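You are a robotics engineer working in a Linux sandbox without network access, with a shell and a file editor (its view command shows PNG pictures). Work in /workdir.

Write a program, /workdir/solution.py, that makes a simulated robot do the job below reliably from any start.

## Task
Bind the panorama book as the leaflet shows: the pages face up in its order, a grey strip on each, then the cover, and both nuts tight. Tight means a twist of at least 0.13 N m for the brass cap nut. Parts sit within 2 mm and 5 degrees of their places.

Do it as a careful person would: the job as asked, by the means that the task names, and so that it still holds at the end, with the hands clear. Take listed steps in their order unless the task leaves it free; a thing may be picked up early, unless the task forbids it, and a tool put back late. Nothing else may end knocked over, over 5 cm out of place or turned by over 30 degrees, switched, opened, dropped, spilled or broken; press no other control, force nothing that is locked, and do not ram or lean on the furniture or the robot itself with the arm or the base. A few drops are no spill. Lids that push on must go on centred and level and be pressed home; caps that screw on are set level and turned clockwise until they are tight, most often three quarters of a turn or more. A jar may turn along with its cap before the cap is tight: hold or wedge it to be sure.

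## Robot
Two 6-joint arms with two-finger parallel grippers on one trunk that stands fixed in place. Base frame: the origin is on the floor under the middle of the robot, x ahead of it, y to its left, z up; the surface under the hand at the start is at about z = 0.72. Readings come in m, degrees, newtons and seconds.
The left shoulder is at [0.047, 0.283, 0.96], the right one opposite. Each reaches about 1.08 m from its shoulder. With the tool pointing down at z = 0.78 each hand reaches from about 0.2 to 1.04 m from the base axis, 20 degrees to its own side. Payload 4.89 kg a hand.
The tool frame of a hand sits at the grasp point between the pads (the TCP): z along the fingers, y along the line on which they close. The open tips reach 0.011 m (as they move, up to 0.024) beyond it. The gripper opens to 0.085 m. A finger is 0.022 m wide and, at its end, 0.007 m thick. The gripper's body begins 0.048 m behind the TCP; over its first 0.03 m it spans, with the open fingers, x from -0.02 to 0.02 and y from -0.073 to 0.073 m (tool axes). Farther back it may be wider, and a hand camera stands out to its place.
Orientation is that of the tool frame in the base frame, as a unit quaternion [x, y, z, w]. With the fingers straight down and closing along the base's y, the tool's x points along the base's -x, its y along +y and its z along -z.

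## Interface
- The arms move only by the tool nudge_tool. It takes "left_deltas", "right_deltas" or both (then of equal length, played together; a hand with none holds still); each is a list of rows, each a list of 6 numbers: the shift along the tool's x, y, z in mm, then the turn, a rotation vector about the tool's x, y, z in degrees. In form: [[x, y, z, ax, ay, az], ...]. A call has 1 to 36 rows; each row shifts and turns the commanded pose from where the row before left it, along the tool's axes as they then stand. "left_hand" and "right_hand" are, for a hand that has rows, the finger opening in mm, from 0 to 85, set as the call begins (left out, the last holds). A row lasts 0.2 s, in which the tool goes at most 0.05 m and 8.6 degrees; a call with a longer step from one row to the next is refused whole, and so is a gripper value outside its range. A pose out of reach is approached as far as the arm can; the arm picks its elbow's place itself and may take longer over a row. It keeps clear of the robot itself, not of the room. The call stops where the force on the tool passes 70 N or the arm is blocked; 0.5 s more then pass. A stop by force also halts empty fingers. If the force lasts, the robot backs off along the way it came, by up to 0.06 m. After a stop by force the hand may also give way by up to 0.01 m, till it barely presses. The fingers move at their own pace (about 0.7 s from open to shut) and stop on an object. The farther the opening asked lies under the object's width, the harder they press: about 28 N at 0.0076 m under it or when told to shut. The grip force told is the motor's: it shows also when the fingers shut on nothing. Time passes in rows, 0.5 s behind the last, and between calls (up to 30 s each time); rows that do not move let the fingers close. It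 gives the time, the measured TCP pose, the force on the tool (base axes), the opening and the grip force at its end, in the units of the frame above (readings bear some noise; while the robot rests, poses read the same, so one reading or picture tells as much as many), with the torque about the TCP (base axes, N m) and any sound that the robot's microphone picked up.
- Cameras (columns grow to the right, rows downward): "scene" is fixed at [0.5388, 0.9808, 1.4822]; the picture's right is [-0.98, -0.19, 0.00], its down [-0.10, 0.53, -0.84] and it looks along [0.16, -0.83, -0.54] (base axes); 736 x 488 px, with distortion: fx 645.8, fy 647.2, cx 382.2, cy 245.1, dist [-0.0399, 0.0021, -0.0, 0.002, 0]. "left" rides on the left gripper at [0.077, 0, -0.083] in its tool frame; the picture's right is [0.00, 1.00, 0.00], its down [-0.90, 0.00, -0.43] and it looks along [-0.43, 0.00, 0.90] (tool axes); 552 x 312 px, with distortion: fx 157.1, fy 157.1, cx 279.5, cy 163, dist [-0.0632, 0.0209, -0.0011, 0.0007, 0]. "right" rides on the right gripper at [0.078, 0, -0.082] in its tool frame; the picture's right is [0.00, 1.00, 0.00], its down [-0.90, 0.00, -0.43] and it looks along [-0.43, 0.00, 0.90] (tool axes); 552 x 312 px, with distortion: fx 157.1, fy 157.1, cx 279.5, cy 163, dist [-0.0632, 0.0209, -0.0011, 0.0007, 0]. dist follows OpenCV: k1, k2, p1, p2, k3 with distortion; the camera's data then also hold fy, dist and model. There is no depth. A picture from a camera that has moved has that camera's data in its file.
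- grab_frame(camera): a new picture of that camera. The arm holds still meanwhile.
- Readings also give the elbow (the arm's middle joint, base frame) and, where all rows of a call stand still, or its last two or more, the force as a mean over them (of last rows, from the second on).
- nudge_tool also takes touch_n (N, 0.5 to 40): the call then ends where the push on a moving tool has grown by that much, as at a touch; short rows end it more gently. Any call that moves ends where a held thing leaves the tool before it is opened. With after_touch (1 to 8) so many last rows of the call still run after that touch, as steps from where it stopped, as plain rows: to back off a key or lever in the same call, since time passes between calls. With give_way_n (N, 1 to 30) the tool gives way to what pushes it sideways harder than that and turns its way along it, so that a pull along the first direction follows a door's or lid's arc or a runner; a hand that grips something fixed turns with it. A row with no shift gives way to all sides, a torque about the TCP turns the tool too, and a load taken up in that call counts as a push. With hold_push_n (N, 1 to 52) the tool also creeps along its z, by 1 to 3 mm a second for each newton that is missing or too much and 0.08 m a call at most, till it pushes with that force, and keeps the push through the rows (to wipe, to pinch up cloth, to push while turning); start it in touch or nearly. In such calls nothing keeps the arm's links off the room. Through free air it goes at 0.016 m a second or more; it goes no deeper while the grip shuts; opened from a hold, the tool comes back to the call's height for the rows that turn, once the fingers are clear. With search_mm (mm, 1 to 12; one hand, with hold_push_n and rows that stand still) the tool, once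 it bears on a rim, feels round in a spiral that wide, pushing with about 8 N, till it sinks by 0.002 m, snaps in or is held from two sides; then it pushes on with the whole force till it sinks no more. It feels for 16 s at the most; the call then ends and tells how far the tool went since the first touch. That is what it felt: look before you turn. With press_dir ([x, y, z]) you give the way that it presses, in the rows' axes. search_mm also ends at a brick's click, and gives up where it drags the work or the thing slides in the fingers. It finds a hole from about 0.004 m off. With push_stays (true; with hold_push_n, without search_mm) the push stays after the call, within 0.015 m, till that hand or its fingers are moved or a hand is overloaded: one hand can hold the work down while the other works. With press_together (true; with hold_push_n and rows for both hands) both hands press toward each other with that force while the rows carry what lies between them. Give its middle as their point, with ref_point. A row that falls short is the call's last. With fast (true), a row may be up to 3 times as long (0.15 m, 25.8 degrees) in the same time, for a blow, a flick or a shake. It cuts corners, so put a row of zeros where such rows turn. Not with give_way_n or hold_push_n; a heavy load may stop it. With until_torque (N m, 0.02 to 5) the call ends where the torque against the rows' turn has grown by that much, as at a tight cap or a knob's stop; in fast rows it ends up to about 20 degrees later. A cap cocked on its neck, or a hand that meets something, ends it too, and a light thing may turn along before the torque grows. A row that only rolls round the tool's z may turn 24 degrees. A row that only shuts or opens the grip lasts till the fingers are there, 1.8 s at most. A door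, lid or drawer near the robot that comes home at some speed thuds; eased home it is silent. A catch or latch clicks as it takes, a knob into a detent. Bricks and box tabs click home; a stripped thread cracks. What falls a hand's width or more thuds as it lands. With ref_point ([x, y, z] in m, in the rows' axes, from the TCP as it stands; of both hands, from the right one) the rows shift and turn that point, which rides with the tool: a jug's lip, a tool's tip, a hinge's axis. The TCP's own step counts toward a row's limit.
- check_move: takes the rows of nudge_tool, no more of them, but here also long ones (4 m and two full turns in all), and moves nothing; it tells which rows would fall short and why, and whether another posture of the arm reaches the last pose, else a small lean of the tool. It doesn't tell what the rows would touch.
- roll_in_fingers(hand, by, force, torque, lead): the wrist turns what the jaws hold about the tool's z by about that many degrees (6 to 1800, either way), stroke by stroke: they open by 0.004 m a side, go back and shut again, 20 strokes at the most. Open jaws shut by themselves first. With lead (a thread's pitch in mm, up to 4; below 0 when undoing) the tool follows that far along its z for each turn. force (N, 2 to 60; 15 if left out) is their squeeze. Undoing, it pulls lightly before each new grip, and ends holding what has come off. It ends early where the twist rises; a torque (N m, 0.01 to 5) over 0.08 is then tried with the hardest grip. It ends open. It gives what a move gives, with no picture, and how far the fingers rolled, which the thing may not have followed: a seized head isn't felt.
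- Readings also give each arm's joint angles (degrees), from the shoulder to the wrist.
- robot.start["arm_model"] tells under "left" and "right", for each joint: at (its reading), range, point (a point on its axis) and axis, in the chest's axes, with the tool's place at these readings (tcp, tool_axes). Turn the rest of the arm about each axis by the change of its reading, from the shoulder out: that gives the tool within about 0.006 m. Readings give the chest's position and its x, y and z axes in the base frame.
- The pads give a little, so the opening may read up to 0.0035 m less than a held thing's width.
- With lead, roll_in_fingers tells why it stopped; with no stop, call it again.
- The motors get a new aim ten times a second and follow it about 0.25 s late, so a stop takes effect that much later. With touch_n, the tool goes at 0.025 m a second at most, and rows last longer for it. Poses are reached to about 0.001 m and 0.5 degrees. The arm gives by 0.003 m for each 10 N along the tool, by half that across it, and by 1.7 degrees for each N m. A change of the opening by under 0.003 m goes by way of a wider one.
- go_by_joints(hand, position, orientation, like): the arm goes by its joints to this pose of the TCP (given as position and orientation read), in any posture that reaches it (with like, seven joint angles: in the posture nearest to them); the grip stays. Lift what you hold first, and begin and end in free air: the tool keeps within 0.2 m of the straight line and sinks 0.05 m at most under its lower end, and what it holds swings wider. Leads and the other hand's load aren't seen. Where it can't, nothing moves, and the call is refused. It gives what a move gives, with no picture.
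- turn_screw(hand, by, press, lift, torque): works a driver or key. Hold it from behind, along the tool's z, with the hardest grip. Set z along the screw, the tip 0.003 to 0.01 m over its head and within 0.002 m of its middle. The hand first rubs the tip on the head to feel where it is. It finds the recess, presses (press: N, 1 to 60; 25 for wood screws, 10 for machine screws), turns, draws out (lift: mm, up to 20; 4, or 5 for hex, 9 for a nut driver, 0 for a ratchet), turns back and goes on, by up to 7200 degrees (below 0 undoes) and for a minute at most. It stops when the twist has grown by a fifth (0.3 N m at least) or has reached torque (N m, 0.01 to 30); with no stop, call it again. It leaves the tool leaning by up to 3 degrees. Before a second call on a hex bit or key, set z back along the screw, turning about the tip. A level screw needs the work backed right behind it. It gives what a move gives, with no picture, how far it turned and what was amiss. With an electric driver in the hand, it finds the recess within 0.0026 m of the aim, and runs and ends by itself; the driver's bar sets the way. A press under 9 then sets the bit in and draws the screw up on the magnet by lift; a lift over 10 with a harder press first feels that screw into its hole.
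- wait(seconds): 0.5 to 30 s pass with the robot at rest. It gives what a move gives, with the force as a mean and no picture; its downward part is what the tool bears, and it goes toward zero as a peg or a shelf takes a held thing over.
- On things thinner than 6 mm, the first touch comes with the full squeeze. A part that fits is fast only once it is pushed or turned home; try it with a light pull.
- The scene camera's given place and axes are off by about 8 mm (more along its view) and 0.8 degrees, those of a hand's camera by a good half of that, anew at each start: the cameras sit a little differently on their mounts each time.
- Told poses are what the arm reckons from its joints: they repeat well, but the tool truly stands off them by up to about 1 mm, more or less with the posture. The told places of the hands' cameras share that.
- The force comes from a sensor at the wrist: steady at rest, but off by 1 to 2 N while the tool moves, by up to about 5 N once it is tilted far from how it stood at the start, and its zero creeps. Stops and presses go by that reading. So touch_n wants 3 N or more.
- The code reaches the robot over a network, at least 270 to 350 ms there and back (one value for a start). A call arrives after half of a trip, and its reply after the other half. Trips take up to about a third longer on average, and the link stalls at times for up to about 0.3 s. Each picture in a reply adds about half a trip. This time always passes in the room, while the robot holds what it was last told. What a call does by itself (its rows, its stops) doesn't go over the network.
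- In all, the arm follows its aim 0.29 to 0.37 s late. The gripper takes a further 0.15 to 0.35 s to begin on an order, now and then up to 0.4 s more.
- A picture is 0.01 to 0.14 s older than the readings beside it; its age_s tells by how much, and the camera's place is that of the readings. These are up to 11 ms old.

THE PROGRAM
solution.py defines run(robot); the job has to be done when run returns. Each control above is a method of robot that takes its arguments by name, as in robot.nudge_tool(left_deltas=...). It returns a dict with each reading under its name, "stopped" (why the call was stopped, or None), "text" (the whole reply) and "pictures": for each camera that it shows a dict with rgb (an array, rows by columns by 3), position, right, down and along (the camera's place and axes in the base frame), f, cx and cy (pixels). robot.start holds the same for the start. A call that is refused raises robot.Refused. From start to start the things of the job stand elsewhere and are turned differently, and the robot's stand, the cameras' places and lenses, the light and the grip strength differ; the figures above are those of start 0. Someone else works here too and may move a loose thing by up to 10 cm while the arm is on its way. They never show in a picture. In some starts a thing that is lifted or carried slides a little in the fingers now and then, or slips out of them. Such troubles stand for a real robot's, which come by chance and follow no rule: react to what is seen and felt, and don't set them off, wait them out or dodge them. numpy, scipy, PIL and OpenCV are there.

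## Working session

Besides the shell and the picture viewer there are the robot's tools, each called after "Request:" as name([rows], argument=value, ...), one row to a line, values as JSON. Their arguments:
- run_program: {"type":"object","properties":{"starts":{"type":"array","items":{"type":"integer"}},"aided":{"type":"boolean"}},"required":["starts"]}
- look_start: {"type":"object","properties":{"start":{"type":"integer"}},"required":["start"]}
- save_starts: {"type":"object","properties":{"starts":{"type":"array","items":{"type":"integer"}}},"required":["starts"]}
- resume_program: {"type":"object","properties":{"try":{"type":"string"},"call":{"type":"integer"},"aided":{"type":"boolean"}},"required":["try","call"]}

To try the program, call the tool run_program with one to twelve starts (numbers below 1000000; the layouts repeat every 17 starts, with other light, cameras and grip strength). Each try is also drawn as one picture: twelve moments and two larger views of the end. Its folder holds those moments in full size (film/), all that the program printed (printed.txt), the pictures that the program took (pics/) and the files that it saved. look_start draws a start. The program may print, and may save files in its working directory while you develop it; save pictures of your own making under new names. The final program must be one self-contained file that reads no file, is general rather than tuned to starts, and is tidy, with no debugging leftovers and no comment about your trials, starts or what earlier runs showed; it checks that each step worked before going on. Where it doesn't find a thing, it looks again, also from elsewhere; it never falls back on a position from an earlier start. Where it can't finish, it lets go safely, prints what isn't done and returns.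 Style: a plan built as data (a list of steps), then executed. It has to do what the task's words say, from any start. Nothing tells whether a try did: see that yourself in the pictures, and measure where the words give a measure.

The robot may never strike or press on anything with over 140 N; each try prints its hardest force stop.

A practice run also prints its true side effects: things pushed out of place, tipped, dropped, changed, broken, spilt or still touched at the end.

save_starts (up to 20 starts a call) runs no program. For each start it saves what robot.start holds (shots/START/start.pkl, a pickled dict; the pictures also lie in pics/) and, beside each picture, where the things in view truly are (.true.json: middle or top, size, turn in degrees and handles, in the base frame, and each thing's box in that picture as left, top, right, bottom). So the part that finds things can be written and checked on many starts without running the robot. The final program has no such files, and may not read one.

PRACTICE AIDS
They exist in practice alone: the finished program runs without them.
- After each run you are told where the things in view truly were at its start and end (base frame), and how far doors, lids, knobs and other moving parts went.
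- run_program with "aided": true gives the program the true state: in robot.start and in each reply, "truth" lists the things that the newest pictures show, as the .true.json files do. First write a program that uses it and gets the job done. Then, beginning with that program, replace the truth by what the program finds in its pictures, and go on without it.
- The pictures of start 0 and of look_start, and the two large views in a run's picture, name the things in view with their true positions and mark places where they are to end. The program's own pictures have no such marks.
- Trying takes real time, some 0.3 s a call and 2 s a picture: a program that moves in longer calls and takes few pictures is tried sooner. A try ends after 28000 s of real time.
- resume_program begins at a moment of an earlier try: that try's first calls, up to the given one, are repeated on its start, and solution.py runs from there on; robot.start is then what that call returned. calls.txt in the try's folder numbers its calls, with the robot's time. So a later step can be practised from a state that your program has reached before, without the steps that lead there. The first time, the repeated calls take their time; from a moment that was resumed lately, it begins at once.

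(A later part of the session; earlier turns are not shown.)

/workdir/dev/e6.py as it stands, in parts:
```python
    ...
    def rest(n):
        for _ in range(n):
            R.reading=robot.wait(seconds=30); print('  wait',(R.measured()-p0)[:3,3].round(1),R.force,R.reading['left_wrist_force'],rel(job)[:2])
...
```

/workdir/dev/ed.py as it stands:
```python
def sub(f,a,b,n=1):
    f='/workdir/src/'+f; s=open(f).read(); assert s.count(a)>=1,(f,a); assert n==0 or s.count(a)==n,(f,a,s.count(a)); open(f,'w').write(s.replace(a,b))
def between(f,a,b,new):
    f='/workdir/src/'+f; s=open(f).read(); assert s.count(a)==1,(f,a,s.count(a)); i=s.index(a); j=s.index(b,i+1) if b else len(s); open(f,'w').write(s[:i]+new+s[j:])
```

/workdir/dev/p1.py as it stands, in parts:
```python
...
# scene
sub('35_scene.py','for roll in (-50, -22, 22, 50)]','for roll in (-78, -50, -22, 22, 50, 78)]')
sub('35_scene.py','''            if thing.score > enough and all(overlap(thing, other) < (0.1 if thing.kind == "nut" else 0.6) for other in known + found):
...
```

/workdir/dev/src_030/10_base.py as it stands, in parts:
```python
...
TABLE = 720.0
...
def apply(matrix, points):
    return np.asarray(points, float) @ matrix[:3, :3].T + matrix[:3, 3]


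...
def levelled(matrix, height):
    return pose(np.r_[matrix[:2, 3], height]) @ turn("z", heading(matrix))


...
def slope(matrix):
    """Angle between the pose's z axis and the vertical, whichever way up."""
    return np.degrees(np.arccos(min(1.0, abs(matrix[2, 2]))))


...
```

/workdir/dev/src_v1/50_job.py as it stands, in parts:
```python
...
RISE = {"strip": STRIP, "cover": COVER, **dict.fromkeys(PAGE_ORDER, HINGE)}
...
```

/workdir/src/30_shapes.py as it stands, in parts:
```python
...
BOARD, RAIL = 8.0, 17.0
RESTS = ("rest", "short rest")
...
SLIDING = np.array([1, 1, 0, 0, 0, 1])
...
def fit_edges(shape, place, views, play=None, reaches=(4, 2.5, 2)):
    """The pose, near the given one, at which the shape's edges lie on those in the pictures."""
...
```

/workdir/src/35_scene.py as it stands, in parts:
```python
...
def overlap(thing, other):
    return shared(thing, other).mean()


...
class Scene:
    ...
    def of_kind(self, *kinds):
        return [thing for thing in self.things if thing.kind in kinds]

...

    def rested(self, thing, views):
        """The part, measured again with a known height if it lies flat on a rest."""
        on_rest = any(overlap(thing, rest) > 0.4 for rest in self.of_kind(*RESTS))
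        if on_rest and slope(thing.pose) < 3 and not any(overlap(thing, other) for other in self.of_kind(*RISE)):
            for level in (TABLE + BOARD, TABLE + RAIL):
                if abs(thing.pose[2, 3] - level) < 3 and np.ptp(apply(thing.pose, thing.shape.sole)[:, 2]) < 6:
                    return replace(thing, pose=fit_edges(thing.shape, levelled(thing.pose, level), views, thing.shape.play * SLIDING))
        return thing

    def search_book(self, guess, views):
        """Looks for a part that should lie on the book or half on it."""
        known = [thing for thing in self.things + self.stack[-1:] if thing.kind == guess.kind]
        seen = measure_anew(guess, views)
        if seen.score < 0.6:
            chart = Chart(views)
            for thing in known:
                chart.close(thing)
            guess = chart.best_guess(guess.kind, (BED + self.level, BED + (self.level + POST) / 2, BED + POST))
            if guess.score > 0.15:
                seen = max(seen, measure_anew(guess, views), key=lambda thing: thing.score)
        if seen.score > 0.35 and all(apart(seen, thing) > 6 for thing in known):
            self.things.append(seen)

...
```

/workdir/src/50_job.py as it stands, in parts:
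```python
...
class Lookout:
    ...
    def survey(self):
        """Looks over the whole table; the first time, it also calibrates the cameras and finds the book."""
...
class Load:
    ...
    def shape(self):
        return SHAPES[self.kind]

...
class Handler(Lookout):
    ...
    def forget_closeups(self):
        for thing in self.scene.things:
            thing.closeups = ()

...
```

```bash
cd /workdir; sed -n 1,420p src/50_job.py
```

```text
# ----------------------------------------------------------------------- moving about, looking

PARK = {"left": tool_pose((500, 600, 1020), 0), "right": tool_pose((500, -600, 1020), 0)}
# Where each camera looks down from to survey the table: x, y, yaw and outward lean.
SURVEY = {"right": ((600, -430, 0, 0), (740, -430, 0, 0), (840, -430, 0, 15), (830, -170, 0, 18),
                    (730, -170, 0, 0), (600, -170, 0, 0), (720, -290, 90, 0), (760, -160, -90, 0)),
          "left": ((600, 280, 0, 0), (740, 280, 0, 0), (840, 280, 0, 15), (810, 50, 0, 22),
                   (720, 50, 0, 0), (600, 50, 0, 0), (720, 40, 90, 0), (760, 220, -90, 0))}
# Each new survey is made from elsewhere: its shift in x and y, and its height.
SURVEY_SHIFTS = ((0, 0, 975), (-20, 60, 960), (10, -50, 990))
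WIDE = 85.0


def fmt(matrix):  # DEV
    return "(%.1f %.1f %.1f | %.1f %.1f %.1f)" % (*matrix[:3, 3], *np.degrees(untwist(matrix)[3:]))  # DEV


class Lookout:
    """Moves the two hands over the table and keeps the scene up to date."""

    def __init__(self, robot):
        self.robot = robot
        self.arms = [Arm(robot, side) for side in ("right", "left")]
        self.scene, self.books, self.surveys = None, {}, 0

    def relief(self, without=None):
        """The heights of all things but one; a strip that it hides may as well stick in it as lie under it."""
        things = self.scene.everything if self.scene else []
        return Relief([replace(thing, pose=shifted(thing.pose, UP * 3)) if without and thing.under == without.kind else thing
                       for thing in things if thing is not without])

    def travel(self, arm, target, opening=None):
        """Takes the hand to the target, no higher over the things than it has to go."""
        for other in self.arms:
            if other is not arm:
                self.park(other)
        points = np.vstack([gripper_points(width) for width in (arm.opening, opening or arm.opening)]
                           + ([apply(arm.load.hold, arm.load.shape.sole)] if arm.load else []))
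        relief = self.relief()
        for back, rise in itertools.product((0, 40, 120), range(0, 160, 10)):
            height = (max if arm.load else min)(arm.aim[2, 3], target[2, 3]) + rise
            first, second = (arm.drawn_in(shifted(end, (-back, 0, max(height - end[2, 3], 0)))) for end in (arm.aim, target))
            room = relief.room([first] + arm.between(first, second, 6.0, 3.0), points, 4)
            if room.min() > 12 or (len(room) < 6 and room.min() > max(2, min(room[0], room[-1]) - 1)):
                break
        arm.move(first, second, target, opening=opening, step=30.0 if arm.load else 44.0)

    def park(self, arm):
        if distance(arm.aim, PARK[arm.side]) > 20:
            arm.move(arm.drawn_in(shifted(arm.aim, (-20, 0, max(0, 900 - arm.aim[2, 3]))), 10), PARK[arm.side])

    def viewpoints(self, arm, centre, yaw, spread=55):
        """Two poses from which the hand's camera sees a place well."""
        relief = self.relief()
        for back, lean, turned in itertools.product((0, 50, 120, 250), np.radians(range(0, 46, 5)), (0, 180)):
            outward = arm.outward(centre)
            frame = twist(np.r_[centre - back * outward, lean * np.cross(outward, UP)]) @ turn("z", yaw + turned)
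            tools = [frame @ pose((52, y, 78)) @ FINGERS_DOWN for y in (-spread, spread)]
            rooms = relief.room(tools, gripper_points(WIDE), 4)
            tools = [shifted(tool, UP * max(0, 14 - room)) for tool, room in zip(tools, rooms)]
            if rooms.min() > -60 and all(arm.reaches(tool, 6) for tool in tools):
                return sorted(tools, key=lambda tool: distance(tool, arm.aim))
        raise Trouble("there is no place to look from")

    def look_from(self, arm, tools):
        views = []
        for tool in tools:
            self.travel(arm, tool, WIDE)
            views.append(arm.look())
        return views

    def inspect(self, arm, thing, yaw=None):
        yaw = yaw_and_lean(arm.aim)[0] if yaw is None else yaw
        views = self.look_from(arm, self.viewpoints(arm, thing.centre, yaw))
        found = self.scene.review(thing, views)
        if found and found.tumble == 90:
            ends = self.viewpoints(arm, found.centre, heading(found.pose) + 90, 115)
            found = self.scene.review(found, views + self.look_from(arm, ends))
        print("inspect", arm.side[0], thing.kind, thing.centre.round(), "->", [(t.centre.round(1).tolist(), round(slope(t.pose)) + t.tumble, round(t.score, 2)) for t in [found] if t])  # DEV

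    def sweep(self, arm):
        tools = []
        for x, y, yaw, lean in SURVEY[arm.side]:
            place = np.array([x, y, 0.0]) + SURVEY_SHIFTS[self.surveys % len(SURVEY_SHIFTS)]
            tool = tool_pose((0, 0, 0), yaw, np.radians(lean) * np.cross(arm.outward(place), UP)[:2])
            tools.append(arm.drawn_in(shifted(tool, place - (tool @ arm.camera.told)[:3, 3]), 8))
        return self.look_from(arm, tools)

    def survey(self):
        """Looks over the whole table; the first time, it also calibrates the cameras and finds the book."""
        sweeps = [self.sweep(arm) for arm in self.arms]
        views = sum(sweeps, [])
        self.surveys += 1
        if not self.scene:
            for arm, own in zip(self.arms, sweeps):
                arm.camera.calibrate(own)
            scene = Scene(views)
            if "book" not in scene.fixed:
                raise Trouble("the book is not to be seen")
            self.scene = scene
        self.scene.update(views)
        print("survey", [(t.kind[:3], *t.centre[:2].round().astype(int).tolist(), round(t.score, 1)) for t in self.scene.things])  # DEV
        if not self.books:
            self.measure_book()

    def measure_book(self):
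        """Measures the book with each arm that can work on it, from where it will do that."""
        for arm in self.arms[::-1]:
            book = self.scene.fixed["book"]
            tools = [book.pose @ turn("z", flip) @ pose((0, y, POST + 26)) @ FINGERS_DOWN for flip in (0, 180) for y in (-35, 35)]
            tools = [arm.drawn_in(tool, 6) for tool in tools]
            if max(np.linalg.norm((tool - book.pose)[:2, 3]) for tool in tools) < 80:
                views = self.look_from(arm, tools)
                if self.scene.stack:
                    book = Thing("book", self.posts_in(views, book.pose), book.score)
                else:
                    book = measure(book, views, 0.5)
                self.scene.fixed["book"], self.books[arm.side] = book, book.pose
                self.scene.search_wedged(views)
                print("book", arm.side, fmt(book.pose), "%.2f" % book.score, fmt(inverse(book.pose) @ self.posts_in(views, book.pose)))  # DEV
        if not self.books:
            raise Trouble("the book is out of reach")

    def posts_in(self, views, book):
        """The book's pose, going by what is left to be seen of its posts."""
        shape = copy.copy(SHAPES["book"])
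        shape.set_edges(posts(self.scene.level))
        return fit_edges(shape, book, views, shape.play * SLIDING)


# ---------------------------------------------------------------------------- handling the parts

SQUEEZE = 5.5
# How far a held part may lie from where it is thought to be: if all went well, if it slid, and after a long pull.
HELD_PLAY = np.r_[2.0, 0.3, 0.7, np.radians((1.0, 0.5, 0.3))]
SLID_PLAY = np.r_[5.0, 0.4, 3.0, np.radians((3.0, 6.0, 0.4))]
DRAWN_PLAY = np.r_[18.0, 0.3, 1.0, np.radians((2.0, 2.0, 0.3))]
# What detours cost, on the scale of the grasps.
RELAY, DRAG, ASIDE, RETRY = 6.0, 11.0, 14.0, 4.0
# The push that keeps the book in its jig (N), and how far an arm gives sideways (mm for each N).
HOLD_DOWN, GIVE = 35.0, 0.45


@dataclass
class Load:
    """A held part: its pose in the tool frame as last seen, and as it was when it last moved there."""
    kind: str
    width: float
    hold: np.ndarray
    anchor: np.ndarray

    @property
    def shape(self):
        return SHAPES[self.kind]

    @property
    def askew(self):
        return self.hold[2, 2] > -0.68


@dataclass
class Move:
    """The next thing to do to a loose part: to take it by a grasp, with the other hand as a brace or not, or to slide it along."""
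    cost: float
    arm: Arm
    thing: Thing
    tool: np.ndarray
    grasp: Grasp = None
    brace: np.ndarray = None
    shift: np.ndarray = None
    rubs: bool = False


class Handler(Lookout):
    """Gets parts into a hand, by way of moving them or others first if it has to."""

    def __init__(self, robot):
        super().__init__(robot)
        self.failures = []

    def fetch(self, kind, takers, usable):
        """Ends with a part of this kind in one of the takers' hands, held in a usable way."""
        surveyed = False
        for _ in range(14):
            move = self.next_move(kind, usable)
            if not surveyed and (not move or (move.cost > DRAG and self.missing(kind))):
                self.search(kind)
                surveyed = True
            elif not move:
                break
            elif not move.thing.seen_by(move.arm.camera):
                self.inspect(move.arm, move.thing, yaw_and_lean(move.tool)[0])
            elif not move.grasp:
                self.drag(move)
            elif move.brace is not None:
                self.unwedge(move)
            else:
                self.pick(move.arm, move.grasp)
                if move.thing.kind == kind and usable(move.arm, move.arm.load, self.relief()):
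                    self.failures.clear()
                    return move.arm
                self.put_down(move.arm, takers if move.thing.kind == kind else self.arms)
        raise Trouble(f"found no {kind} part that can be taken")

    def missing(self, kind):
        """Whether fewer parts of a kind are known than there must be."""
        known = sum(thing.kind == kind for thing in self.scene.things + self.scene.stack)
        return known < {"strip": len(PAGE_ORDER), "nut": 2}.get(kind, 1)

    def search(self, kind):
        """Looks all over the table again and, if a part is still missing, on the book."""
        self.survey()
        if self.missing(kind):
            thing = Thing(kind, shifted(self.scene.fixed["book"].pose, UP * self.scene.level))
            self.scene.things.append(thing)
            self.inspect(self.nearest_arm(thing), thing, 90 * self.surveys)

    def nearest_arm(self, thing):
        return max(self.arms, key=lambda arm: arm.posture(tool_pose(thing.centre, 0))[0])

    def next_move(self, kind, usable):
        """The cheapest move toward taking such a part; what is clearly seen to lie on the book goes first."""
        things = self.scene.on_book()
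        moves = [move for thing in things for move in self.moves(thing, usable if thing.kind == kind else None)]
        if not moves and all(thing.score < 0.5 for thing in things):
            moves = [move for thing in self.scene.of_kind(kind) for move in self.moves(thing, usable)]
        print("  moves", [(m.thing.kind[:3], int(m.thing.centre[1]), m.arm.side[0], "g" if m.grasp else "d", round(m.cost, 1)) for m in sorted(moves, key=lambda m: m.cost)[:4]])  # DEV
        return min(moves, key=lambda move: move.cost, default=None)

    def moves(self, thing, usable, depth=0):
        """What can be done to take a thing, or to clear the way to it."""
        if self.scene.holder(thing):
            return self.braced_moves(thing)
        others = self.scene.lying_on(thing) if depth < 2 else []
        moves = [] if others else self.own_moves(thing, usable)
        if not others and not depth and all(move.cost > ASIDE for move in moves):
            others = [other for other in self.scene.of_kind(*RISE)
                      if other is not thing and Relief([other]).room(levelled(thing.pose, TABLE), thing.shape.sole, 12) < -1]
            if not thing.closeups:
                moves.append(Move(ASIDE, self.nearest_arm(thing), thing, tool_pose(thing.centre, heading(thing.pose))))
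        return moves + [replace(move, cost=move.cost + ASIDE) for other in others for move in self.moves(other, None, depth + 1)]

    def retries(self, tool, radius=12):
        return RETRY * sum(distance(tool, failed) < radius for failed in self.failures)

    def ranked(self, options):
        """The grasps with their costs, the cheapest first. Failures count most against the very spot."""
        costs = [grasp.cost + self.retries(grasp.tool) + self.retries(grasp.tool, 100) / 2 for grasp in options]
        return sorted(zip(costs, options), key=lambda pair: pair[0])

    def braced_moves(self, strip):
        """For each arm, the best grasp of a wedged strip that leaves room for the other hand on the book."""
        relief, moves = self.relief(strip), []
        options, shift = self.ranked(grasps(strip, relief)), strip.pose[:3, :3] @ way_out(strip, self.scene.holder(strip))
        for arm in self.arms:
            braces, wrist = self.braces(self.helper(arm)), (0, 0, -arm.hand_length, 1)
            for cost, grasp in options if len(braces) else ():
                fitting = braces[((grasp.tool - braces) @ wrist)[:, 1] * np.sign(arm.base[1]) > 150]
                way = [shifted(grasp.tool, shift * share) for share in np.linspace(0, 1, 8)]
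                if len(fitting) and relief.room(way, gripper_points(grasp.width), 0).min() > -2:
                    fitting = fitting[np.minimum(clearances(fitting, way[0]), clearances(fitting, way[-1])) > 25]
                    if len(fitting) and arm.reaches(way[0], 20) and arm.reaches(way[-1], 20):
                        moves.append(Move(cost - strip.seen_by(arm.camera), arm, strip, grasp.tool, grasp, fitting[0], shift))
                        break
        return moves

    def own_moves(self, thing, usable):
        relief, whole = self.relief(thing), self.relief()
        options, moves = self.ranked(grasps(thing, relief) + pinches(thing, relief)), []
        for arm in self.arms:
            bias = (8 * max(0.0, 0.65 - thing.score) - 0.002 * arm.posture(tool_pose(thing.centre, 0))[0]
                    - 1.0 * thing.seen_by(arm.camera)
                    - 1.0 * any(lies_on(thing, other) for other in self.scene.of_kind(*RISE) if other is not thing))
            best = None
            for cost, grasp in options:
                if best and cost + bias >= best.cost:
                    break
                if arm.reaches(grasp.tool, 6):
                    direct = not usable or usable(arm, Load(thing.kind, grasp.width, grasp.hold, grasp.hold), whole)
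                    if direct or not best:
                        best = Move(cost + bias + RELAY * (not direct), arm, thing, grasp.tool, grasp)
            if not best or best.cost > DRAG:
                moves += [replace(move, cost=move.cost + bias) for move in self.drags(arm, thing, relief)]
            moves += [best] if best else []
        return moves

    def slides(self, thing, relief):
        """The shifts, the shortest first, that take a part to where the fingers get round it. Walls may guide it a little."""
        shape = thing.shape
        flat = levelled(thing.pose, apply(thing.pose, shape.corners)[:, 2].min())
        keel = shape.sole * (1, 1 - 3 / shape.corners[:, 1].max(), 1)
        angles = sorted([*range(-180, 180, 15), -177, -3, 3, 177], key=lambda angle: abs(abs(angle) - 90))
        for length, angle in itertools.product(range(20, 156, 15), angles):
            shift = length * (flat @ turn("z", angle))[:3, 0]
            end = shifted(flat, shift)
            way = poses(np.linspace(5 * unit(shift), shift, length // 5)) @ thing.pose
            spots = [spot for spot in end @ poses(lattice((0, -40, 40, -55, 55), [0], [0])) if relief.room(spot, finger_zone(thing.kind), 2) > -2.5]
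            takes = (spot @ pose((0, 0, 25)) @ turn("y", pitch) @ FINGERS_DOWN for spot in spots for pitch in (0, -14, 14))
            if (relief.room(way, keel, 0).min() > -2.5 and self.scene.inside_table(apply(end, shape.sole)[None]).mean() > 15
                    and any(arm.posture(take)[0] > 15 for take in takes for arm in self.arms)):
                yield shift

    def drags(self, arm, thing, relief):
        """The cheapest way, if there is one, to slide a part to a better place."""
        best, itself = Move(np.inf, arm, thing, None), Relief([thing])
        for shift in self.slides(thing, relief) if thing.kind != "nut" else ():
            basis = DRAG + np.linalg.norm(shift) / 50
            if basis >= best.cost:
                break
            for costs, tools, stroke, rubs in pushes(thing, shift, arm.outward(thing.centre)):
                costs = costs + basis + self.retries(tools[0]) + self.retries(tools[0], 60) / 2
                keep = (costs < best.cost) & (rubs or itself.room(tools, SHUT_FINGERS, 2) > -1)
                ways = poses(np.linspace(0 * stroke, stroke, 16)) @ tools[keep, None]
                clear = [relief.room(ways, SHUT_FINGERS, margin).min(1) > (0.5 if rubs else -1) for margin in (0, 2)]
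                for cost, way in sorted(zip((costs[keep] + 3 * ~clear[1])[clear[0]], ways[clear[0]]), key=lambda option: option[0]):
                    if cost < best.cost and arm.reaches(way[0], 6) and arm.reaches(way[-1], 6):
                        best = Move(cost, arm, thing, way[0], shift=stroke, rubs=rubs)
        return [best] if best.cost < np.inf else []

    def drag(self, move):
        """Sets the shut fingers on a part or behind it, and slides it along."""
        arm, thing = move.arm, move.thing
        print("drag", thing.kind, arm.side, move.rubs, fmt(thing.pose), move.shift.round(), fmt(inverse(thing.pose) @ move.tool @ FINGERS_DOWN))  # DEV
        self.failures.append(move.tool)
        self.travel(arm, arm.drawn_in(shifted(move.tool, UP * 25)), 0)
        self.home_in(arm, shifted(move.tool, UP * 12), 0.7)
        touched = arm.feel(shifted(arm.aim, -UP * (20 if move.rubs else 13.5)), slow=14)
        print("  touch", touched, fmt(inverse(move.tool) @ arm.measured()))  # DEV
        start = arm.aim
        if touched and (move.rubs or start[2, 3] > move.tool[2, 3] + 2.5):
            arm.bear_down(6, shifted(start, move.shift))
        elif not move.rubs:
            arm.feel(shifted(start, move.shift), slow=0, force=12)
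        print("  dragged", fmt(inverse(move.tool) @ arm.measured()), arm.force.round(1), arm.reading["stopped"])  # DEV
        thing.pose = shifted(thing.pose, 0.7 * (arm.aim - start)[:3, 3] * (1, 1, 0))
        arm.lift(25)
        self.forget_closeups()
        self.inspect(arm, thing)

    def forget_closeups(self):
        for thing in self.scene.things:
            thing.closeups = ()

    def home_in(self, arm, target, tolerance=0.45):
        """Brings the tool, or the holes of the part that it holds, right over their places."""
        for slack in (0.0, 0.0, 0.1, 0.2, 0.35, 0.5, np.inf):
            view = arm.look()
            hold, points = np.eye(4), [(0, 0, tip_reach(arm.opening))]
            if arm.load:
                self.see_load(arm, view)
                hold, points = arm.load.hold, hole_places(arm.load.kind)
            errors = apply(view.tool @ hold, points) - apply(target, points)
            print("    home", errors.round(1).tolist())  # DEV
            if max(np.linalg.norm(errors[:, :2], axis=1).max(), np.abs(errors[:, 2]).max() - 0.8) < tolerance + slack:
                return
            correction = untwist(inverse(view.tool) @ target @ inverse(hold))
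            arm.move(arm.aim @ twist(correction * np.r_[np.where(np.abs(correction[:3]) < 2, 0.7, 1), 0.8, 0.8, 0.8]))

    def pick(self, arm, grasp):
        self.close_on(arm, grasp, self.approach(arm, grasp))
        self.lift_off(arm, grasp.thing)

    def approach(self, arm, grasp):
        """Brings the open fingers over a part, with a last look on the way. Returns the pose to close them in."""
        thing = grasp.thing
        print("pick", thing.kind, arm.side, fmt(thing.pose), "%.2f" % thing.score, "cost %.1f w %.0f/%.0f" % (grasp.cost, grasp.width, grasp.opening), grasp.lands, fmt(inverse(grasp.hold) @ FINGERS_DOWN))  # DEV
        self.forget_closeups()
        self.travel(arm, arm.drawn_in(grasp.tool @ pose((0, 0, -25))), grasp.opening)
        views = self.scene.masked([arm.look()], thing)
        place = thing.pose if slope(thing.pose @ TUMBLES[thing.tumble]) > 40 else fit_edges(thing.shape, thing.pose, views, thing.shape.play * SLIDING)
        shown, score = rate(Thing(thing.kind, place), views)
        print("  last look", fmt(inverse(thing.pose) @ place), "%.2f %.2f" % (shown, score))  # DEV
        if distance(place, thing.pose) > 3 or (shown > 0.4 and score < 0.5 * min(thing.score, 1) and slope(place) < 40):
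            raise Trouble(f"the {thing.kind} part has moved")
        tool = place @ inverse(thing.pose) @ grasp.tool
        self.failures.append(tool)
        if grasp.opening - grasp.width < 5 or grasp.width < 10:
            self.home_in(arm, tool @ pose((0, 0, -18)), 0.5)
        else:
            arm.move(tool @ pose((0, 0, -18)))
        return tool

    def close_on(self, arm, grasp, tool):
        """Lowers the open fingers and closes them; where their tips meet something, they keep in touch with it."""
        def short():
            return tip_reach(grasp.width) - tip_reach(arm.opening) - (inverse(tool) @ arm.measured())[2, 3]

        growth = tip_reach(grasp.width) - tip_reach(grasp.opening)
        goal = arm.aim @ pose((0, 0, 18))
        if arm.feel(goal @ pose((0, 0, (growth + 4) * grasp.lands)), slow=11):
            print("  touch", fmt(inverse(tool) @ arm.measured()), "growth %.1f" % growth)  # DEV
            arm.press()
            print("  press", fmt(inverse(tool) @ arm.measured()), arm.force.round(1), "short %.1f" % short())  # DEV
            if grasp.width > 10 and (short() > 1 or grasp.opening - grasp.width < 7):
                # The back of a finger may rest on something: half closed, the fingers can go deeper.
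                arm.press(min(grasp.width + 2, grasp.opening - 3.1))
                arm.press()
                print("  press", fmt(inverse(tool) @ arm.measured()), arm.force.round(1), "short %.1f" % short())  # DEV
            if short() > grasp.slack:
                raise Trouble("the fingers came down on something")
            arm.press(grasp.width - SQUEEZE)
        else:
            arm.move(goal @ pose((0, 0, 1.5 * grasp.lands)))
            print("  no touch", fmt(inverse(tool) @ arm.measured()), "growth %.1f" % growth)  # DEV
            arm.grip(grasp.width - SQUEEZE)
        hold = shifted(grasp.hold, (inverse(arm.measured()) @ tool)[:3, 3] * (1, 0, 1))
        print("  grip %.1f" % arm.opening, arm.grip_force, fmt(inverse(tool) @ arm.measured()), arm.force.round(1))  # DEV
        arm.load = Load(grasp.thing.kind, grasp.width, hold, hold)
        if not arm.holds:
            arm.load = None
            arm.grip(grasp.opening)
            raise Trouble(f"the fingers missed the {grasp.thing.kind} part")

    def lift_off(self, arm, thing):
        self.scene.things.remove(thing)
        arm.lift(25, step=6.0)
        self.see_load(arm, arm.look())
        self.failures.pop()
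```

```bash
cd /workdir; sed -n 420,820p src/50_job.py
```

```text
        self.failures.pop()

    def helper(self, arm):
        return self.arms[arm is self.arms[0]]

    def braces(self, arm):
        """The poses in which this arm's shut fingers can hold the book down, the most central and upright first."""
        book, side, relief = self.scene.fixed["book"].pose, np.sign(arm.base[1]), self.relief()
        top = max(page.pose[2, 3] for page in self.scene.stack if page.kind in PAGE_ORDER) + PAGE
        tools = []
        for aside, lean, forward, yaw in lattice((0, 15, 30, 45), (10, 20, 30, 38), (0, 15), (-90, 90, 0, 180)):
            point = np.r_[apply(book, (aside * side * np.sign(book[1, 0]), -4, 0))[:2], top + 11 * np.sin(np.radians(lean))]
            tools.append(tool_pose(point, yaw, np.radians((-side * lean, -forward))) @ pose((0, 0, -tip_reach(0))))
        rooms = relief.room([shifted(tool, UP * 5) for tool in tools], SHUT_FINGERS, 3)
        return np.array([tool for tool, room in zip(tools, rooms) if room > 0 and arm.reaches(shifted(tool, UP * 30), 6) and arm.reaches(tool, 6)])

    def unwedge(self, move):
        """Draws a strip out of the bound page that it sticks in, or part of the way, while the other hand holds the book down."""
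        arm, helper, strip, free = move.arm, self.helper(move.arm), move.thing, False
        tool = self.approach(arm, move.grasp)
        unloaded = arm.force, arm.torque
        self.close_on(arm, move.grasp, tool)
        try:
            arm.grip(0)
            self.hold_book(helper, move.brace)
            free = self.draw(arm, unit(move.shift), *unloaded)
        finally:
            strip.pose = arm.measured() @ arm.load.hold
            if not free:
                arm.load = None
                arm.follow(arm.path(arm.measured(), step=3.0), lag=30)
                arm.grip(move.grasp.opening)
                arm.lift(25)
        helper.follow(helper.path(shifted(helper.aim, UP * 45), step=10.0), lag=50)
        helper.aim = helper.measured()
        self.park(helper)
        if free:
            view = arm.look()
            slid = settle(Thing("strip", view.tool @ arm.load.hold), [view], DRAWN_PLAY)
            arm.load.hold = arm.load.anchor = inverse(view.tool) @ slid.pose
            self.lift_off(arm, strip)
            self.put_down(arm, self.arms)
            self.measure_book()
        else:
            self.inspect(arm, strip)

    def hold_book(self, arm, brace):
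        above = shifted(brace, UP * 25)
        print("  brace", fmt(brace), fmt(inverse(self.scene.fixed["book"].pose) @ brace @ pose((0, 0, 24))), clearances([brace], self.helper(arm).aim).round())  # DEV
        arm.move(arm.drawn_in(shifted(above, (0, 150 * np.sign(arm.base[1]), 60))), above, opening=0)
        if not arm.feel(shifted(brace, -UP * 8), slow=16):
            raise Trouble("the helping hand did not meet the book")
        arm.bear_down(HOLD_DOWN, *[arm.aim] * 4, push_stays=True)

    def draw(self, arm, way, force_zero, torque_zero):
        """Keeps up as hard a pull, along the held strip and across it, as the grip can bear. Tells whether it came free."""
        axes = levelled(arm.aim, 0)[:3, :2].T
        ways = np.where(axes @ way < 0, -1, 1)[:, None] * axes
        wanted = np.minimum(ways @ way * (60, 45), (min(0.68 * arm.grip_force, 24), 35))
        bearable, turned, trail = 0.013 * arm.grip_force, 0.0, [arm.measured()]
        print("  draw", way, wanted.round(1), force_zero, torque_zero)  # DEV
        while len(trail) < 15 or (distance(trail[-1], trail[-15]) > 1.5 and distance(trail[-1], trail[0]) < 120):
            pull, torque = ways @ (force_zero - arm.force), arm.torque - torque_zero
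            if len(trail) > 3 and np.linalg.norm(pull) < 4.5:
                print("    probe", pull.round(1))  # DEV
                if not arm.feel(shifted(arm.aim, 12 * way + 8 * UP), slow=15, force=5):
                    return arm.holds
                arm.follow(arm.path(trail[-1], step=2.0), lag=30)
            lack = np.minimum(wanted - pull, (10, 25 * (bearable - abs(torque))))
            yielding = np.clip(turned + 8 * torque, -12, 12) - turned
            turned += yielding
            target = pose(arm.aim[:3, 3] + GIVE * lack @ ways, turn("z", yielding)[:3, :3] @ arm.aim[:3, :3])
            ways = apply(turn("z", yielding), ways)
            stop = arm.follow(arm.path(target, step=2.0) + [target] * 30, lag=30)
            trail.append(arm.measured())
            if len(trail) < 14 or len(trail) % 5 == 0: print("   ", len(trail), (ways @ (force_zero - arm.force)).round(1), "%.2f %.1f" % (arm.torque - torque_zero, turned), (trail[-1] - trail[0])[:3, 3].round(1), "%.1f" % arm.opening, arm.reading[self.helper(arm).side + "_wrist_force"], stop)  # DEV
            if stop or not arm.holds:
                break
        return False

    def see_load(self, arm, view):
        """Measures how the part lies in the fingers."""
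        load = arm.load
        if not arm.holds:
            raise Trouble(f"the {load.kind} part is not in the fingers")
        if load.askew:
            return
        start = view.tool @ load.anchor
        play = load.shape.play > 0
        place = fit_edges(load.shape, start, [view], HELD_PLAY * play, (2.5, 2))
        slid = settle(Thing(load.kind, start), [view], SLID_PLAY * play).pose
        slid = fit_edges(load.shape, slid, [view], SLID_PLAY * play)
        met = [edges_met(load.shape, p, view) for p in (place, slid)]  # DEV
        print("    held", fmt(inverse(start) @ place), fmt(inverse(start) @ slid), "met %.0f %.0f" % tuple(met), "%.2f" % rate(Thing(load.kind, place), [view])[1])  # DEV
        leap = np.linalg.norm(apply(slid, load.shape.corners) - apply(place, load.shape.corners), axis=1).max()
        if load.kind == "nut":
            place = slid
        elif edges_met(load.shape, slid, view) > edges_met(load.shape, place, view) + 3 + 0.7 * leap:
            place, load.anchor = slid, inverse(view.tool) @ slid
        load.hold = inverse(view.tool) @ place

    def free_places(self, kind, near):
        """Level poses in which a part can lie by itself, each with a cost, the cheapest first."""
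        options = [(3.0, pose((x, y, TABLE)) @ turn("z", yaw))
                   for x, y, yaw in lattice(range(620, 921, 15), range(-390, 391, 15), range(0, 360, 30))]
        for rest, flip in itertools.product(self.scene.of_kind(*RESTS), (0, 180)):
            options += [(2.0, rest.pose @ pose((x, y, BOARD)) @ turn("z", flip + 90)) for x, y in lattice(range(-30, 31, 10), range(-40, 41, 20))]
            if kind != "nut":
                options += [(0.0, rest.pose @ pose((0, y, RAIL)) @ turn("z", flip)) for y in range(-85, 86, 10)]
        costs, places = (np.array(column) for column in zip(*options))
        relief, shape = self.relief(), SHAPES[kind]
        inside = self.scene.inside_table(np.array([apply(place, shape.corners) for place in places])).min(1)
        free = (relief.room(places, shape.sole, 4) > -0.5) & (inside > 8) & (np.abs(places[:, 1, 3]) < 400)
        costs, places = costs[free], places[free]
        costs += np.linalg.norm(places[:, :3, 3] - near, axis=1) / 100 + 8 * (relief.room(places, finger_zone(kind), 5) < -0.5)
        return sorted(zip(costs, places), key=lambda pair: pair[0])

    def put_down(self, arm, takers):
        """Lays the held part where it is easy to take again for one of these arms. If it hangs steeply, its lower edge is set down first."""
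        load, relief = arm.load, self.relief()
        hold = load.hold @ turn("z", 90 * (load.kind == "nut"))
        roll = np.degrees(np.arctan2(-hold[2, 1], -hold[2, 2]))
        edge = pose((0, -np.sign(roll) * load.shape.corners[:, 1].max(), 0))
        points = np.vstack([apply(load.hold, load.shape.corners), gripper_points(load.width + 10, load.width)])
        best = np.inf, None, None
        for cost, place in self.free_places(load.kind, arm.aim[:3, 3]):
            if cost >= best[0]:
                break
            cost += 12 * all(taker.posture(tool_pose(place[:3, 3] + UP * 25, 0))[0] < (140 if abs(roll) > 80 else 25) for taker in takers)
            for lean in {"strip": (25,), "nut": (40, 33)}.get(load.kind, (40, 25)):
                tool = place @ edge @ turn("x", roll - np.clip(roll, -lean, lean)) @ inverse(edge) @ inverse(hold)
                raised = max(0.0, -relief.room(tool, points, 2))
                total = cost + (raised / 5) ** 2 + (40 - lean) / 10
                if total < best[0] and arm.reaches(shifted(tool, UP * (raised + 20)), 6) and arm.reaches(tool @ pose((0, 0, -25)), 6):
                    best = total, place, shifted(tool, UP * raised)
        _, place, tool = best
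        if place is None:
            raise Trouble(f"there is no room to lay the {load.kind} part down")
        print("put down", load.kind, fmt(place), "roll %.0f cost %.1f" % (roll, best[0]), fmt(inverse(place) @ tool @ load.hold))  # DEV
        self.travel(arm, shifted(tool, UP * 15))
        self.see_load(arm, arm.look())
        if arm.feel(shifted(arm.aim, -UP * (14.5 + 4 * load.askew)), slow=10):
            arm.lift(1.5)
        self.let_go(arm, place)

    def let_go(self, arm, place):
        """Opens the fingers and takes them off a part that is to come to lie in this pose."""
        load, arm.load = arm.load, None
        thing = Thing(load.kind, place, 0.7)
        self.scene.things.append(thing)
        arm.grip(load.width + 9)
        if load.askew:
            arm.move(arm.aim @ pose((0, 0, -25)), step=5.0)
        arm.lift(30)
        return thing

    def recover(self):
        """Frees the hands after a mishap, and looks for a part that has fallen."""
        for arm in self.arms:
            if arm.aim[2, 3] < TABLE + 130:
                arm.follow(arm.path(arm.drawn_in(shifted(arm.aim, UP * 30)), step=6.0))
            if arm.holds:
                self.put_down(arm, self.arms)
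            elif arm.load:
                thing = Thing(arm.load.kind, levelled(arm.aim @ arm.load.hold, TABLE))
                thing.pose = shifted(thing.pose, -UP * self.relief().room(thing.pose, thing.shape.sole, 0))
                arm.load = None
                self.scene.things.append(thing)
                self.inspect(arm, thing)


# ----------------------------------------------------------------------------------- binding

HOVER = POST + 3
NUT_WIDTH = 2 * NUT_RADIUS
STROKE = 320.0
SEATED_TORQUE, HOME_TORQUE, PROOF_TORQUE = 0.08, 0.22, 0.15


def hole_places(kind):
    if kind == "nut":
        return np.zeros((1, 3))
    return lattice((-HOLE_X, HOLE_X), [0 if kind == "strip" else HOLE_Y], [0])


def seats(book, kind, height):
    """The poses in which a flat part fits on the posts, with its underside this far over the back cover."""
    if kind == "strip":
        return [book @ pose((0, HOLE_Y, height)) @ turn("z", flip) for flip in (0, 180)]
    return [book @ pose((0, 0, height))]


class Binder(Handler):
    """The steps of the plan."""

    def __init__(self, robot):
        super().__init__(robot)
        self.nuts = {}

    def way_in(self, arm, load, relief):
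        """For a part held like this: its pose over the posts, and how far it can be lowered from there."""
        ways = []
        for seat in seats(self.books[arm.side], load.kind, HOVER) if arm.side in self.books else ():
            tool = seat @ inverse(load.hold)
            if tool[2, 2] < -0.6 and abs(tool[2, 1]) < 0.2 and arm.reaches(tool, 6):
                drop = min(relief.room(tool, gripper_points(load.width + 9, load.width), 2), HOVER - self.scene.level) - 0.7
                if drop > max(8, HOVER - self.scene.level - 12) and arm.reaches(shifted(tool, -UP * drop), 6):
                    ways.append((-arm.posture(tool)[0], len(ways), seat, drop))
        return min(ways)[2:] if ways else None

    def thread(self, part):
        if any(self.bind(thing) for thing in self.scene.of_kind(part) if thing.score > 0.6):
            return
        arm = self.fetch(part, [arm for arm in self.arms if arm.side in self.books], self.way_in)
        seat = self.lower_on_posts(arm)
        thing = self.let_go(arm, seat)
        for _ in range(2):
            thing.closeups = self.look_from(arm, self.viewpoints(arm, thing.centre, yaw_and_lean(arm.aim)[0] + 90 * bool(thing.closeups)))
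            seen = measure(Thing(part, seat), thing.closeups, 0)
            thing.pose, thing.score = seen.pose, seen.score
            if thing.score > 0.45 and self.bind(thing):
                self.scene.search_wedged(thing.closeups)
                return
        self.scene.review(thing, thing.closeups)
        raise Trouble(f"the {part} part does not lie on the posts")

    def lower_on_posts(self, arm):
        for _ in range(4):
            way = self.way_in(arm, arm.load, self.relief())
            if not way:
                break
            hover, drop = way
            self.travel(arm, arm.drawn_in(shifted(hover, UP * 6) @ inverse(arm.load.hold)))
            self.home_in(arm, hover)
            touched = arm.feel(shifted(arm.aim, -UP * 8), slow=9)
            view = arm.look()
            self.see_load(arm, view)
            holes = hole_places(arm.load.kind)
            sunk = apply(view.tool @ arm.load.hold, holes) - apply(hover, holes)
            print("  down", touched, sunk.round(1).tolist(), arm.force.round(1))  # DEV
            if sunk[:, 2].max() < -5.5 and np.abs(sunk[:, :2]).max() < 2.5:
                touched = arm.feel(shifted(arm.aim, -UP * max(1.0, drop + sunk[:, 2].mean())), slow=10)
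                print("  seated", touched, "%.1f" % drop, fmt(inverse(hover) @ arm.measured() @ arm.load.hold), arm.force.round(1))  # DEV
                return shifted(hover, UP * (self.scene.level - HOVER))
            arm.lift(6 - sunk[:, 2].min(), step=3.0)
        self.put_down(arm, self.arms)
        self.measure_book()
        raise Trouble("the holes did not take the posts")

    def bind(self, thing):
        """Counts a part as bound if close views show it lying in its place on the posts."""
        holes = hole_places(thing.kind)
        for arm in self.arms:
            if arm.side in self.books and thing.seen_by(arm.camera):
                for seat in seats(self.books[arm.side], thing.kind, self.scene.level):
                    errors = np.abs(apply(thing.pose, holes) - apply(seat, holes)).max(0)
                    if errors[0] < 20: print("  seat", errors.round(1), "%.2f" % thing.score)  # DEV
                    if np.all(errors < (3.5, 3.5, 6)):
                        self.scene.things.remove(thing)
                        self.scene.stack.append(Thing(thing.kind, seat))
                        return True
        return False

    def over_post(self, arm, post, height):
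        """The tool upright over a post, with its tips this far over the back cover and the wrist wound back."""
        tool = tool_pose(apply(self.books[arm.side], hole_places("cover")[post] + UP * (height + tip_reach(NUT_WIDTH))), 0)
        return tool @ turn("z", arm.posture(tool)[1] - STROKE / 2)

    def turners(self, post):
        """The arms that have reach and room to turn a nut on a post, the best first."""
        arms, relief = [], self.relief()
        for arm in (arm for arm in self.arms if arm.side in self.books):
            tools = [self.over_post(arm, post, HOVER + 3) @ turn("z", angle) for angle in range(0, 360, 10)]
            if arm.reaches(self.over_post(arm, post, self.scene.level), 4) and relief.room(tools, gripper_points(NUT_WIDTH + 9), 2).min() > 0:
                arms.append((-arm.posture(tools[0])[0], len(arms), arm))
        if not arms:
            raise Trouble("the post is out of reach")
        return [arm for *_, arm in sorted(arms)]

    def screw(self, post):
        if post not in self.nuts:
            self.start_nut(post)
        for _ in range(9):
            arm = self.take_nut(post, NUT_WIDTH - SQUEEZE)
            if arm.roll(STROKE, 23, hold_push_n=3, until_torque=SEATED_TORQUE):
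                break
            print("  stroke", (arm.measured() - self.over_post(arm, post, self.scene.level))[:3, 3].round(1), arm.force.round(1), arm.torque)  # DEV
        self.leave_nut(arm)

    def start_nut(self, post):
        """Sets a nut level on a post and gives it its first turn under a light push."""
        turners = self.turners(post)
        arm = self.fetch("nut", turners, lambda arm, load, relief: arm in turners and not load.askew and slope(load.hold) < 1.5)
        seat = (pose(apply(self.books[arm.side], hole_places("cover")[post] + UP * self.scene.level))
                @ turn("z", heading(self.over_post(arm, post, 0) @ arm.load.hold)))
        hover = shifted(seat, UP * (HOVER - self.scene.level))
        self.travel(arm, arm.drawn_in(shifted(hover, UP * 6) @ inverse(arm.load.hold)))
        self.home_in(arm, hover)
        if distance(arm.load.hold, arm.load.anchor) > 2.2:
            raise Trouble("the nut has slid in the fingers")
        if not arm.feel(shifted(arm.aim, -UP * 9), slow=10):
            raise Trouble("the nut did not meet the post")
        print("  nut touch", (arm.measured() @ arm.load.hold - hover)[:3, 3].round(1), arm.force.round(1))  # DEV
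        axis = pose((arm.aim @ arm.load.hold)[:3, 3])
        binds = arm.follow([axis @ turn("z", -angle) @ inverse(axis) @ arm.aim for angle in np.linspace(0, 300, 37)],
                           hold_push_n=4, until_torque=0.1)
        arm.aim = arm.measured()
        print("  nut start", binds, (arm.measured() @ arm.load.hold - hover)[:3, 3].round(1), arm.force.round(1))  # DEV
        if binds:
            arm.roll(arm.posture(arm.aim)[1] - STROKE / 2 - 6, 8)
            raise Trouble("the nut binds on the post")
        arm.load = None
        self.nuts[post] = Thing("nut", seat)
        self.scene.stack.append(self.nuts[post])

    def take_nut(self, post, opening):
        """Takes a new grip on the nut on a post, with the wrist wound back. Returns the arm."""
        arm = min(self.turners(post), key=lambda arm: distance(arm.aim, self.nuts[post].pose) > 100)
        tool = self.over_post(arm, post, self.scene.level + 5)
        if distance(arm.aim, tool) > 12:
            self.travel(arm, arm.drawn_in(shifted(tool, UP * 22)), NUT_WIDTH + 9)
            self.home_in(arm, shifted(tool, UP * 18), 1.0)
            if arm.feel(shifted(arm.aim, -UP * 18), slow=12):
                raise Trouble("the fingers came down on the nut")
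        else:
            arm.grip(NUT_WIDTH + 9)
            arm.roll(arm.posture(arm.aim)[1] - STROKE / 2, 23)
            arm.aim = arm.measured()
            arm.move(tool)
        arm.grip(opening)
        if abs(arm.opening - NUT_WIDTH) > 2:
            nut = self.nuts.pop(post)
            self.scene.stack.remove(nut)
            arm.load = Load("nut", NUT_WIDTH, inverse(tool) @ nut.pose, np.eye(4))
            self.inspect(arm, self.let_go(arm, nut.pose))
            raise Trouble("the nut has come off the post")
        return arm

    def tighten(self, post):
        """Turns a nut home with the hardest grip, then checks with a new grip that it bears enough twist."""
        for _ in range(2):
            stop = self.take_nut(post, 0).roll(70, 4, until_torque=HOME_TORQUE)
            print("  home", stop)  # DEV
            if stop:
                break
        arm = self.take_nut(post, 0)
        stop = arm.roll(60, 2.5, until_torque=PROOF_TORQUE)
        print("  proof %.0f" % arm.posture(arm.measured())[1], arm.grip_force, arm.torque, stop)  # DEV
        self.leave_nut(arm)
        if "torque" not in (stop or ""):
            raise Trouble("the nut does not get tight")

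    def leave_nut(self, arm):
        arm.grip(NUT_WIDTH + 9)
        arm.lift(25)

    def withdraw(self):
        for arm in self.arms:
            self.park(arm)


ATTEMPTS = 10


def attempt(job, step):
    """Tries a step till it works. Returns the last trouble if it never does."""
    action, last = getattr(job, step["do"]), None
    for _ in range(ATTEMPTS):
        try:
            if last:
                job.recover()
            return action(**{name: value for name, value in step.items() if name != "do"})
        except (Trouble, job.robot.Refused) as trouble:
            print("TROUBLE", trouble)  # DEV
            last = trouble
    return last


def execute(job, steps):
    for index, step in enumerate(steps):
        checkpoint(job, step)  # DEV
        trouble = attempt(job, step)
        if trouble:
            attempt(job, {"do": "recover"})
            attempt(job, {"do": "withdraw"})
            print(f"Stopped: {trouble}. Not done:", "; ".join(" ".join(map(str, left.values())) for left in steps[index:]))
            return
    print("The book is bound.")


def run(robot):
    execute(Binder(robot), PLAN)
```

```bash
cd /workdir; cat dev/t41.py dev/mk.py dev/lg.sh; cat runs/035_start54/out.txt | cut -c1-220 | head -60
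```

```text
from rl import *
run,call=sys.argv[1].split(':'); job,view,L,P=jobat(run,int(call))
cs=[i for i in P if i<=int(call)][-2:]; V=[view(i) for i in cs]
x=np.array(eval(sys.argv[2])); t=min(job.scene.of_kind('strip'),key=lambda t:np.linalg.norm(t.centre[:2]-x))
job.scene.things=[o for o in job.scene.things if o.kind!='strip' or o is t]
t=job.scene.review(t,V); print(fmt(t.pose),t.score,[(o.kind,fmt(o.pose)) for o in job.scene.everything if apart(o,t)<150 and o not in job.scene.stack])
relief=job.relief(t); t0=time.time(); S=list(job.slides(t,relief)); print('slides',[s.round().tolist()[:2] for s in S][:12])
for m in sorted(job.moves(t,job.way_in),key=lambda m:m.cost): print(m.arm.side,'%.1f'%m.cost,'grasp w%.0f/%.0f'%(m.grasp.width,m.grasp.opening) if m.grasp else ('rub' if m.rubs else 'shove',m.shift.round()),fmt(inverse(t.pose)@m.tool@pose((0,0,24))@FINGERS_DOWN))
print('%.1fs'%(time.time()-t0))
if len(sys.argv)>3:
    H=relief.maps[0]; c=(t.centre[:2]-Relief.ORIGIN).astype(int); H=H[c[0]-170:c[0]+170,c[1]-220:c[1]+220]; im=cv2.applyColorMap(np.clip((H-720)*5,0,255).astype(np.uint8),cv2.COLORMAP_VIRIDIS)[:,:,::-1].copy()
    q=apply(t.pose,t.shape.corners)[:,:2]-Relief.ORIGIN-(c-(170,220)); cv2.polylines(im,[cv2.convexHull(q[:,::-1].astype(np.int32))],True,(255,255,255)); save('a',cv2.resize(im[::-1,::-1],None,fx=2,fy=2,interpolation=0))
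"""mk.py [final] [RUN:CALL ...] [n=STEPS] [extra.py]: builds solution.py; with RUN:CALL it resumes from the checkpoint before that call."""
import sys,glob,pickle,base64,zlib
a=sys.argv[1:]; s=''.join(open(f).read() for f in sorted(glob.glob('/workdir/src/*.py')))
extra=[x for x in a if x.endswith('.py')]; n=next((int(x[2:]) for x in a if x.startswith('n=')),99); R=[x.split(':') for x in a if ':' in x]
if a==['final']:
    s=''.join(l for l in s.splitlines(True) if not l.rstrip().endswith('# DEV'))
    while '\n\n\n\n' in s: s=s.replace('\n\n\n\n','\n\n\n')
else:
    if R:
        E=[]
        for run,call in R:
            d=sorted(glob.glob('/workdir/runs/'+run+'*'))[0]; C=pickle.load(open(d+'/ck.pkl','rb')); L=pickle.load(open(d+'/rec.pkl','rb')); r=L[int(call)][2]
            assert 'left_position' in r,(run,call,'is a look')
            E.append(([r['t']/100]+list(r['left_position'])+list(r['right_position']),C[max(k for k in C if k<=int(call))]))
        s+='\nimport base64,zlib,pickle\nCKS=pickle.loads(zlib.decompress(base64.b64decode(%r)))\n'%base64.b64encode(zlib.compress(pickle.dumps(E)))
        s+='''def run(robot):
    r=robot.start; key=np.r_[r['t']/100,r['left_position'],r['right_position']]
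    CK=pickle.loads(min(CKS,key=lambda e:np.linalg.norm(key-e[0]))[1]); job=restore(robot,CK)
    for a in job.arms:
        if distance(a.aim,a.measured())>2: a.aim=a.measured(); a.load=None
    execute(job,PLAN[CK["index"]:][:%d])
'''%n
    for x in extra: s+=open('/workdir/dev/'+x).read()
    s+=open('/workdir/dev/rec.py').read()
open('/workdir/solution.py','w').write(s); compile(s,'solution.py','exec')
#!/bin/bash
# lg.sh RUN [from to]: brief or full log
d=$(ls -d /workdir/runs/$1* | head -1)
if [ -z "$2" ]; then grep -E 'TROUBLE|drag |put down|pick |Stop|bound|Error|search|survey' $d/out.txt | sed -E 's/\| [-0-9. ]+\)/)/g; s/\.[0-9]+//g' | cut -c1-${W:-105}
else awk -F'[][]' -v a=$2 -v b=$3 '$2>=a && $2<=b' $d/out.txt | cut -c1-${W:-190}; fi
[0] == step thread strip
[0]   moves [('str', 3, 'l', 'g', 3.0), ('str', 3, 'r', 'g', 3.0)]
[4] inspect l strip [665.   4. 730.] -> [([666.2, 5.7, 727.8], 3, 0.87)]
[4]   moves []
[38] survey [('cov', 828, -332, 1.0), ('str', 666, 6, 0.9), ('nut', 894, 66, 1.0), ('nut', 815, -102, 1.0), ('sho', 698, -1, 0.7), ('res', 756, 234, 0.7), ('res', 754, -236, 1.0)]
[38]   moves []
[38] TROUBLE found no strip part that can be taken
[38]   moves []
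[72] survey [('cov', 828, -332, 1.0), ('str', 666, 6, 0.9), ('nut', 894, 66, 1.0), ('nut', 815, -102, 1.0), ('sho', 698, -1, 0.7), ('res', 756, 234, 0.7), ('res', 754, -236, 1.0)]
[72]   moves []
[72] TROUBLE found no strip part that can be taken
[72]   moves []
[106] survey [('cov', 828, -332, 1.0), ('str', 666, 6, 0.9), ('nut', 894, 66, 1.0), ('nut', 815, -102, 1.0), ('sho', 698, -1, 0.7), ('res', 756, 234, 0.7), ('res', 754, -236, 1.0)]
[106]   moves []
[106] TROUBLE found no strip part that can be taken
[106]   moves []
[140] survey [('cov', 828, -332, 1.0), ('str', 666, 6, 0.9), ('nut', 894, 66, 1.0), ('nut', 815, -102, 1.0), ('sho', 698, -1, 0.7), ('res', 756, 234, 0.7), ('res', 754, -236, 1.0)]
[140]   moves []
[140] TROUBLE found no strip part that can be taken
[141] Stopped: found no strip part that can be taken. Not done: thread strip
```

```bash
cd /workdir/dev; python3 - <<'E'
from ed import *
between('35_scene.py','    def rested(self, thing, views):','    def search_book(', '''    def rested(self, thing, views):
        """The part, measured again with a known height if it lies flat on a rest."""
        heights = apply(thing.pose, thing.shape.sole)[:, 2]
        level = min(TABLE + BOARD, TABLE + RAIL, key=lambda level: abs(level - heights.mean()))
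        if (np.ptp(heights) < 6 and slope(thing.pose) < 12 and abs(level - heights.mean()) < 4.5
                and any(overlap(thing, rest) > 0.4 for rest in self.of_kind(*RESTS))
                and not any(overlap(thing, other) for other in self.of_kind(*RISE))):
            return replace(thing, pose=fit_edges(thing.shape, levelled(thing.pose, level), views, thing.shape.play * SLIDING))
        return thing

''')
sub('50_job.py','''        """Looks all over the table again and, if a part is still missing, on the book."""
        self.survey()
''','''        """Looks all over the table again and, if a part is still missing, on the book."""
        self.forget_closeups()
        self.survey()
''')
E
cat ed.py; grep -n "def rested" -A14 ../src/35_scene.py; python3 mk.py; python3 t41.py 035_start54:4 '(666,6)' 1
```

```text
def sub(f,a,b,n=1):
    f='/workdir/src/'+f; s=open(f).read(); assert s.count(a)>=1,(f,a); assert n==0 or s.count(a)==n,(f,a,s.count(a)); open(f,'w').write(s.replace(a,b))
def between(f,a,b,new):
    f='/workdir/src/'+f; s=open(f).read(); assert s.count(a)==1,(f,a,s.count(a)); i=s.index(a); j=s.index(b,i+1) if b else len(s); open(f,'w').write(s[:i]+new+s[j:])
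303:    def rested(self, thing, views):
304-        """The part, measured again with a known height if it lies flat on a rest."""
305-        heights = apply(thing.pose, thing.shape.sole)[:, 2]
306-        level = min(TABLE + BOARD, TABLE + RAIL, key=lambda level: abs(level - heights.mean()))
307-        if (np.ptp(heights) < 6 and slope(thing.pose) < 12 and abs(level - heights.mean()) < 4.5
308-                and any(overlap(thing, rest) > 0.4 for rest in self.of_kind(*RESTS))
309-                and not any(overlap(thing, other) for other in self.of_kind(*RISE))):
310-            return replace(thing, pose=fit_edges(thing.shape, levelled(thing.pose, level), views, thing.shape.play * SLIDING))
311-        return thing
312-
313-    def search_book(self, guess, views):
314-        """Looks for a part that should lie on the book or half on it."""
315-        known = [thing for thing in self.things + self.stack[-1:] if thing.kind == guess.kind]
316-        seen = measure_anew(guess, views)
317-        if seen.score < 0.6:
(666.3 5.8 728.0 | 0.0 0.0 86.8) 0.867997151579924 [('short rest', '(697.9 -0.7 720.0 | 0.0 0.0 -0.1)'), ('strip', '(666.3 5.8 728.0 | 0.0 0.0 86.8)')]
slides [[20.0, -1.0], [19.0, -6.0], [20.0, 4.0], [17.0, -11.0], [18.0, 9.0], [13.0, -15.0], [15.0, 13.0], [9.0, -18.0], [11.0, 17.0], [4.0, -20.0], [6.0, 19.0], [2.0, 20.0]]
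left 1.4 grasp w16/19 (5.0 0.0 1.8 | 0.0 8.0 -0.0)
right 2.4 grasp w16/19 (5.0 0.0 1.8 | 0.0 8.0 -0.0)
0.3s
```

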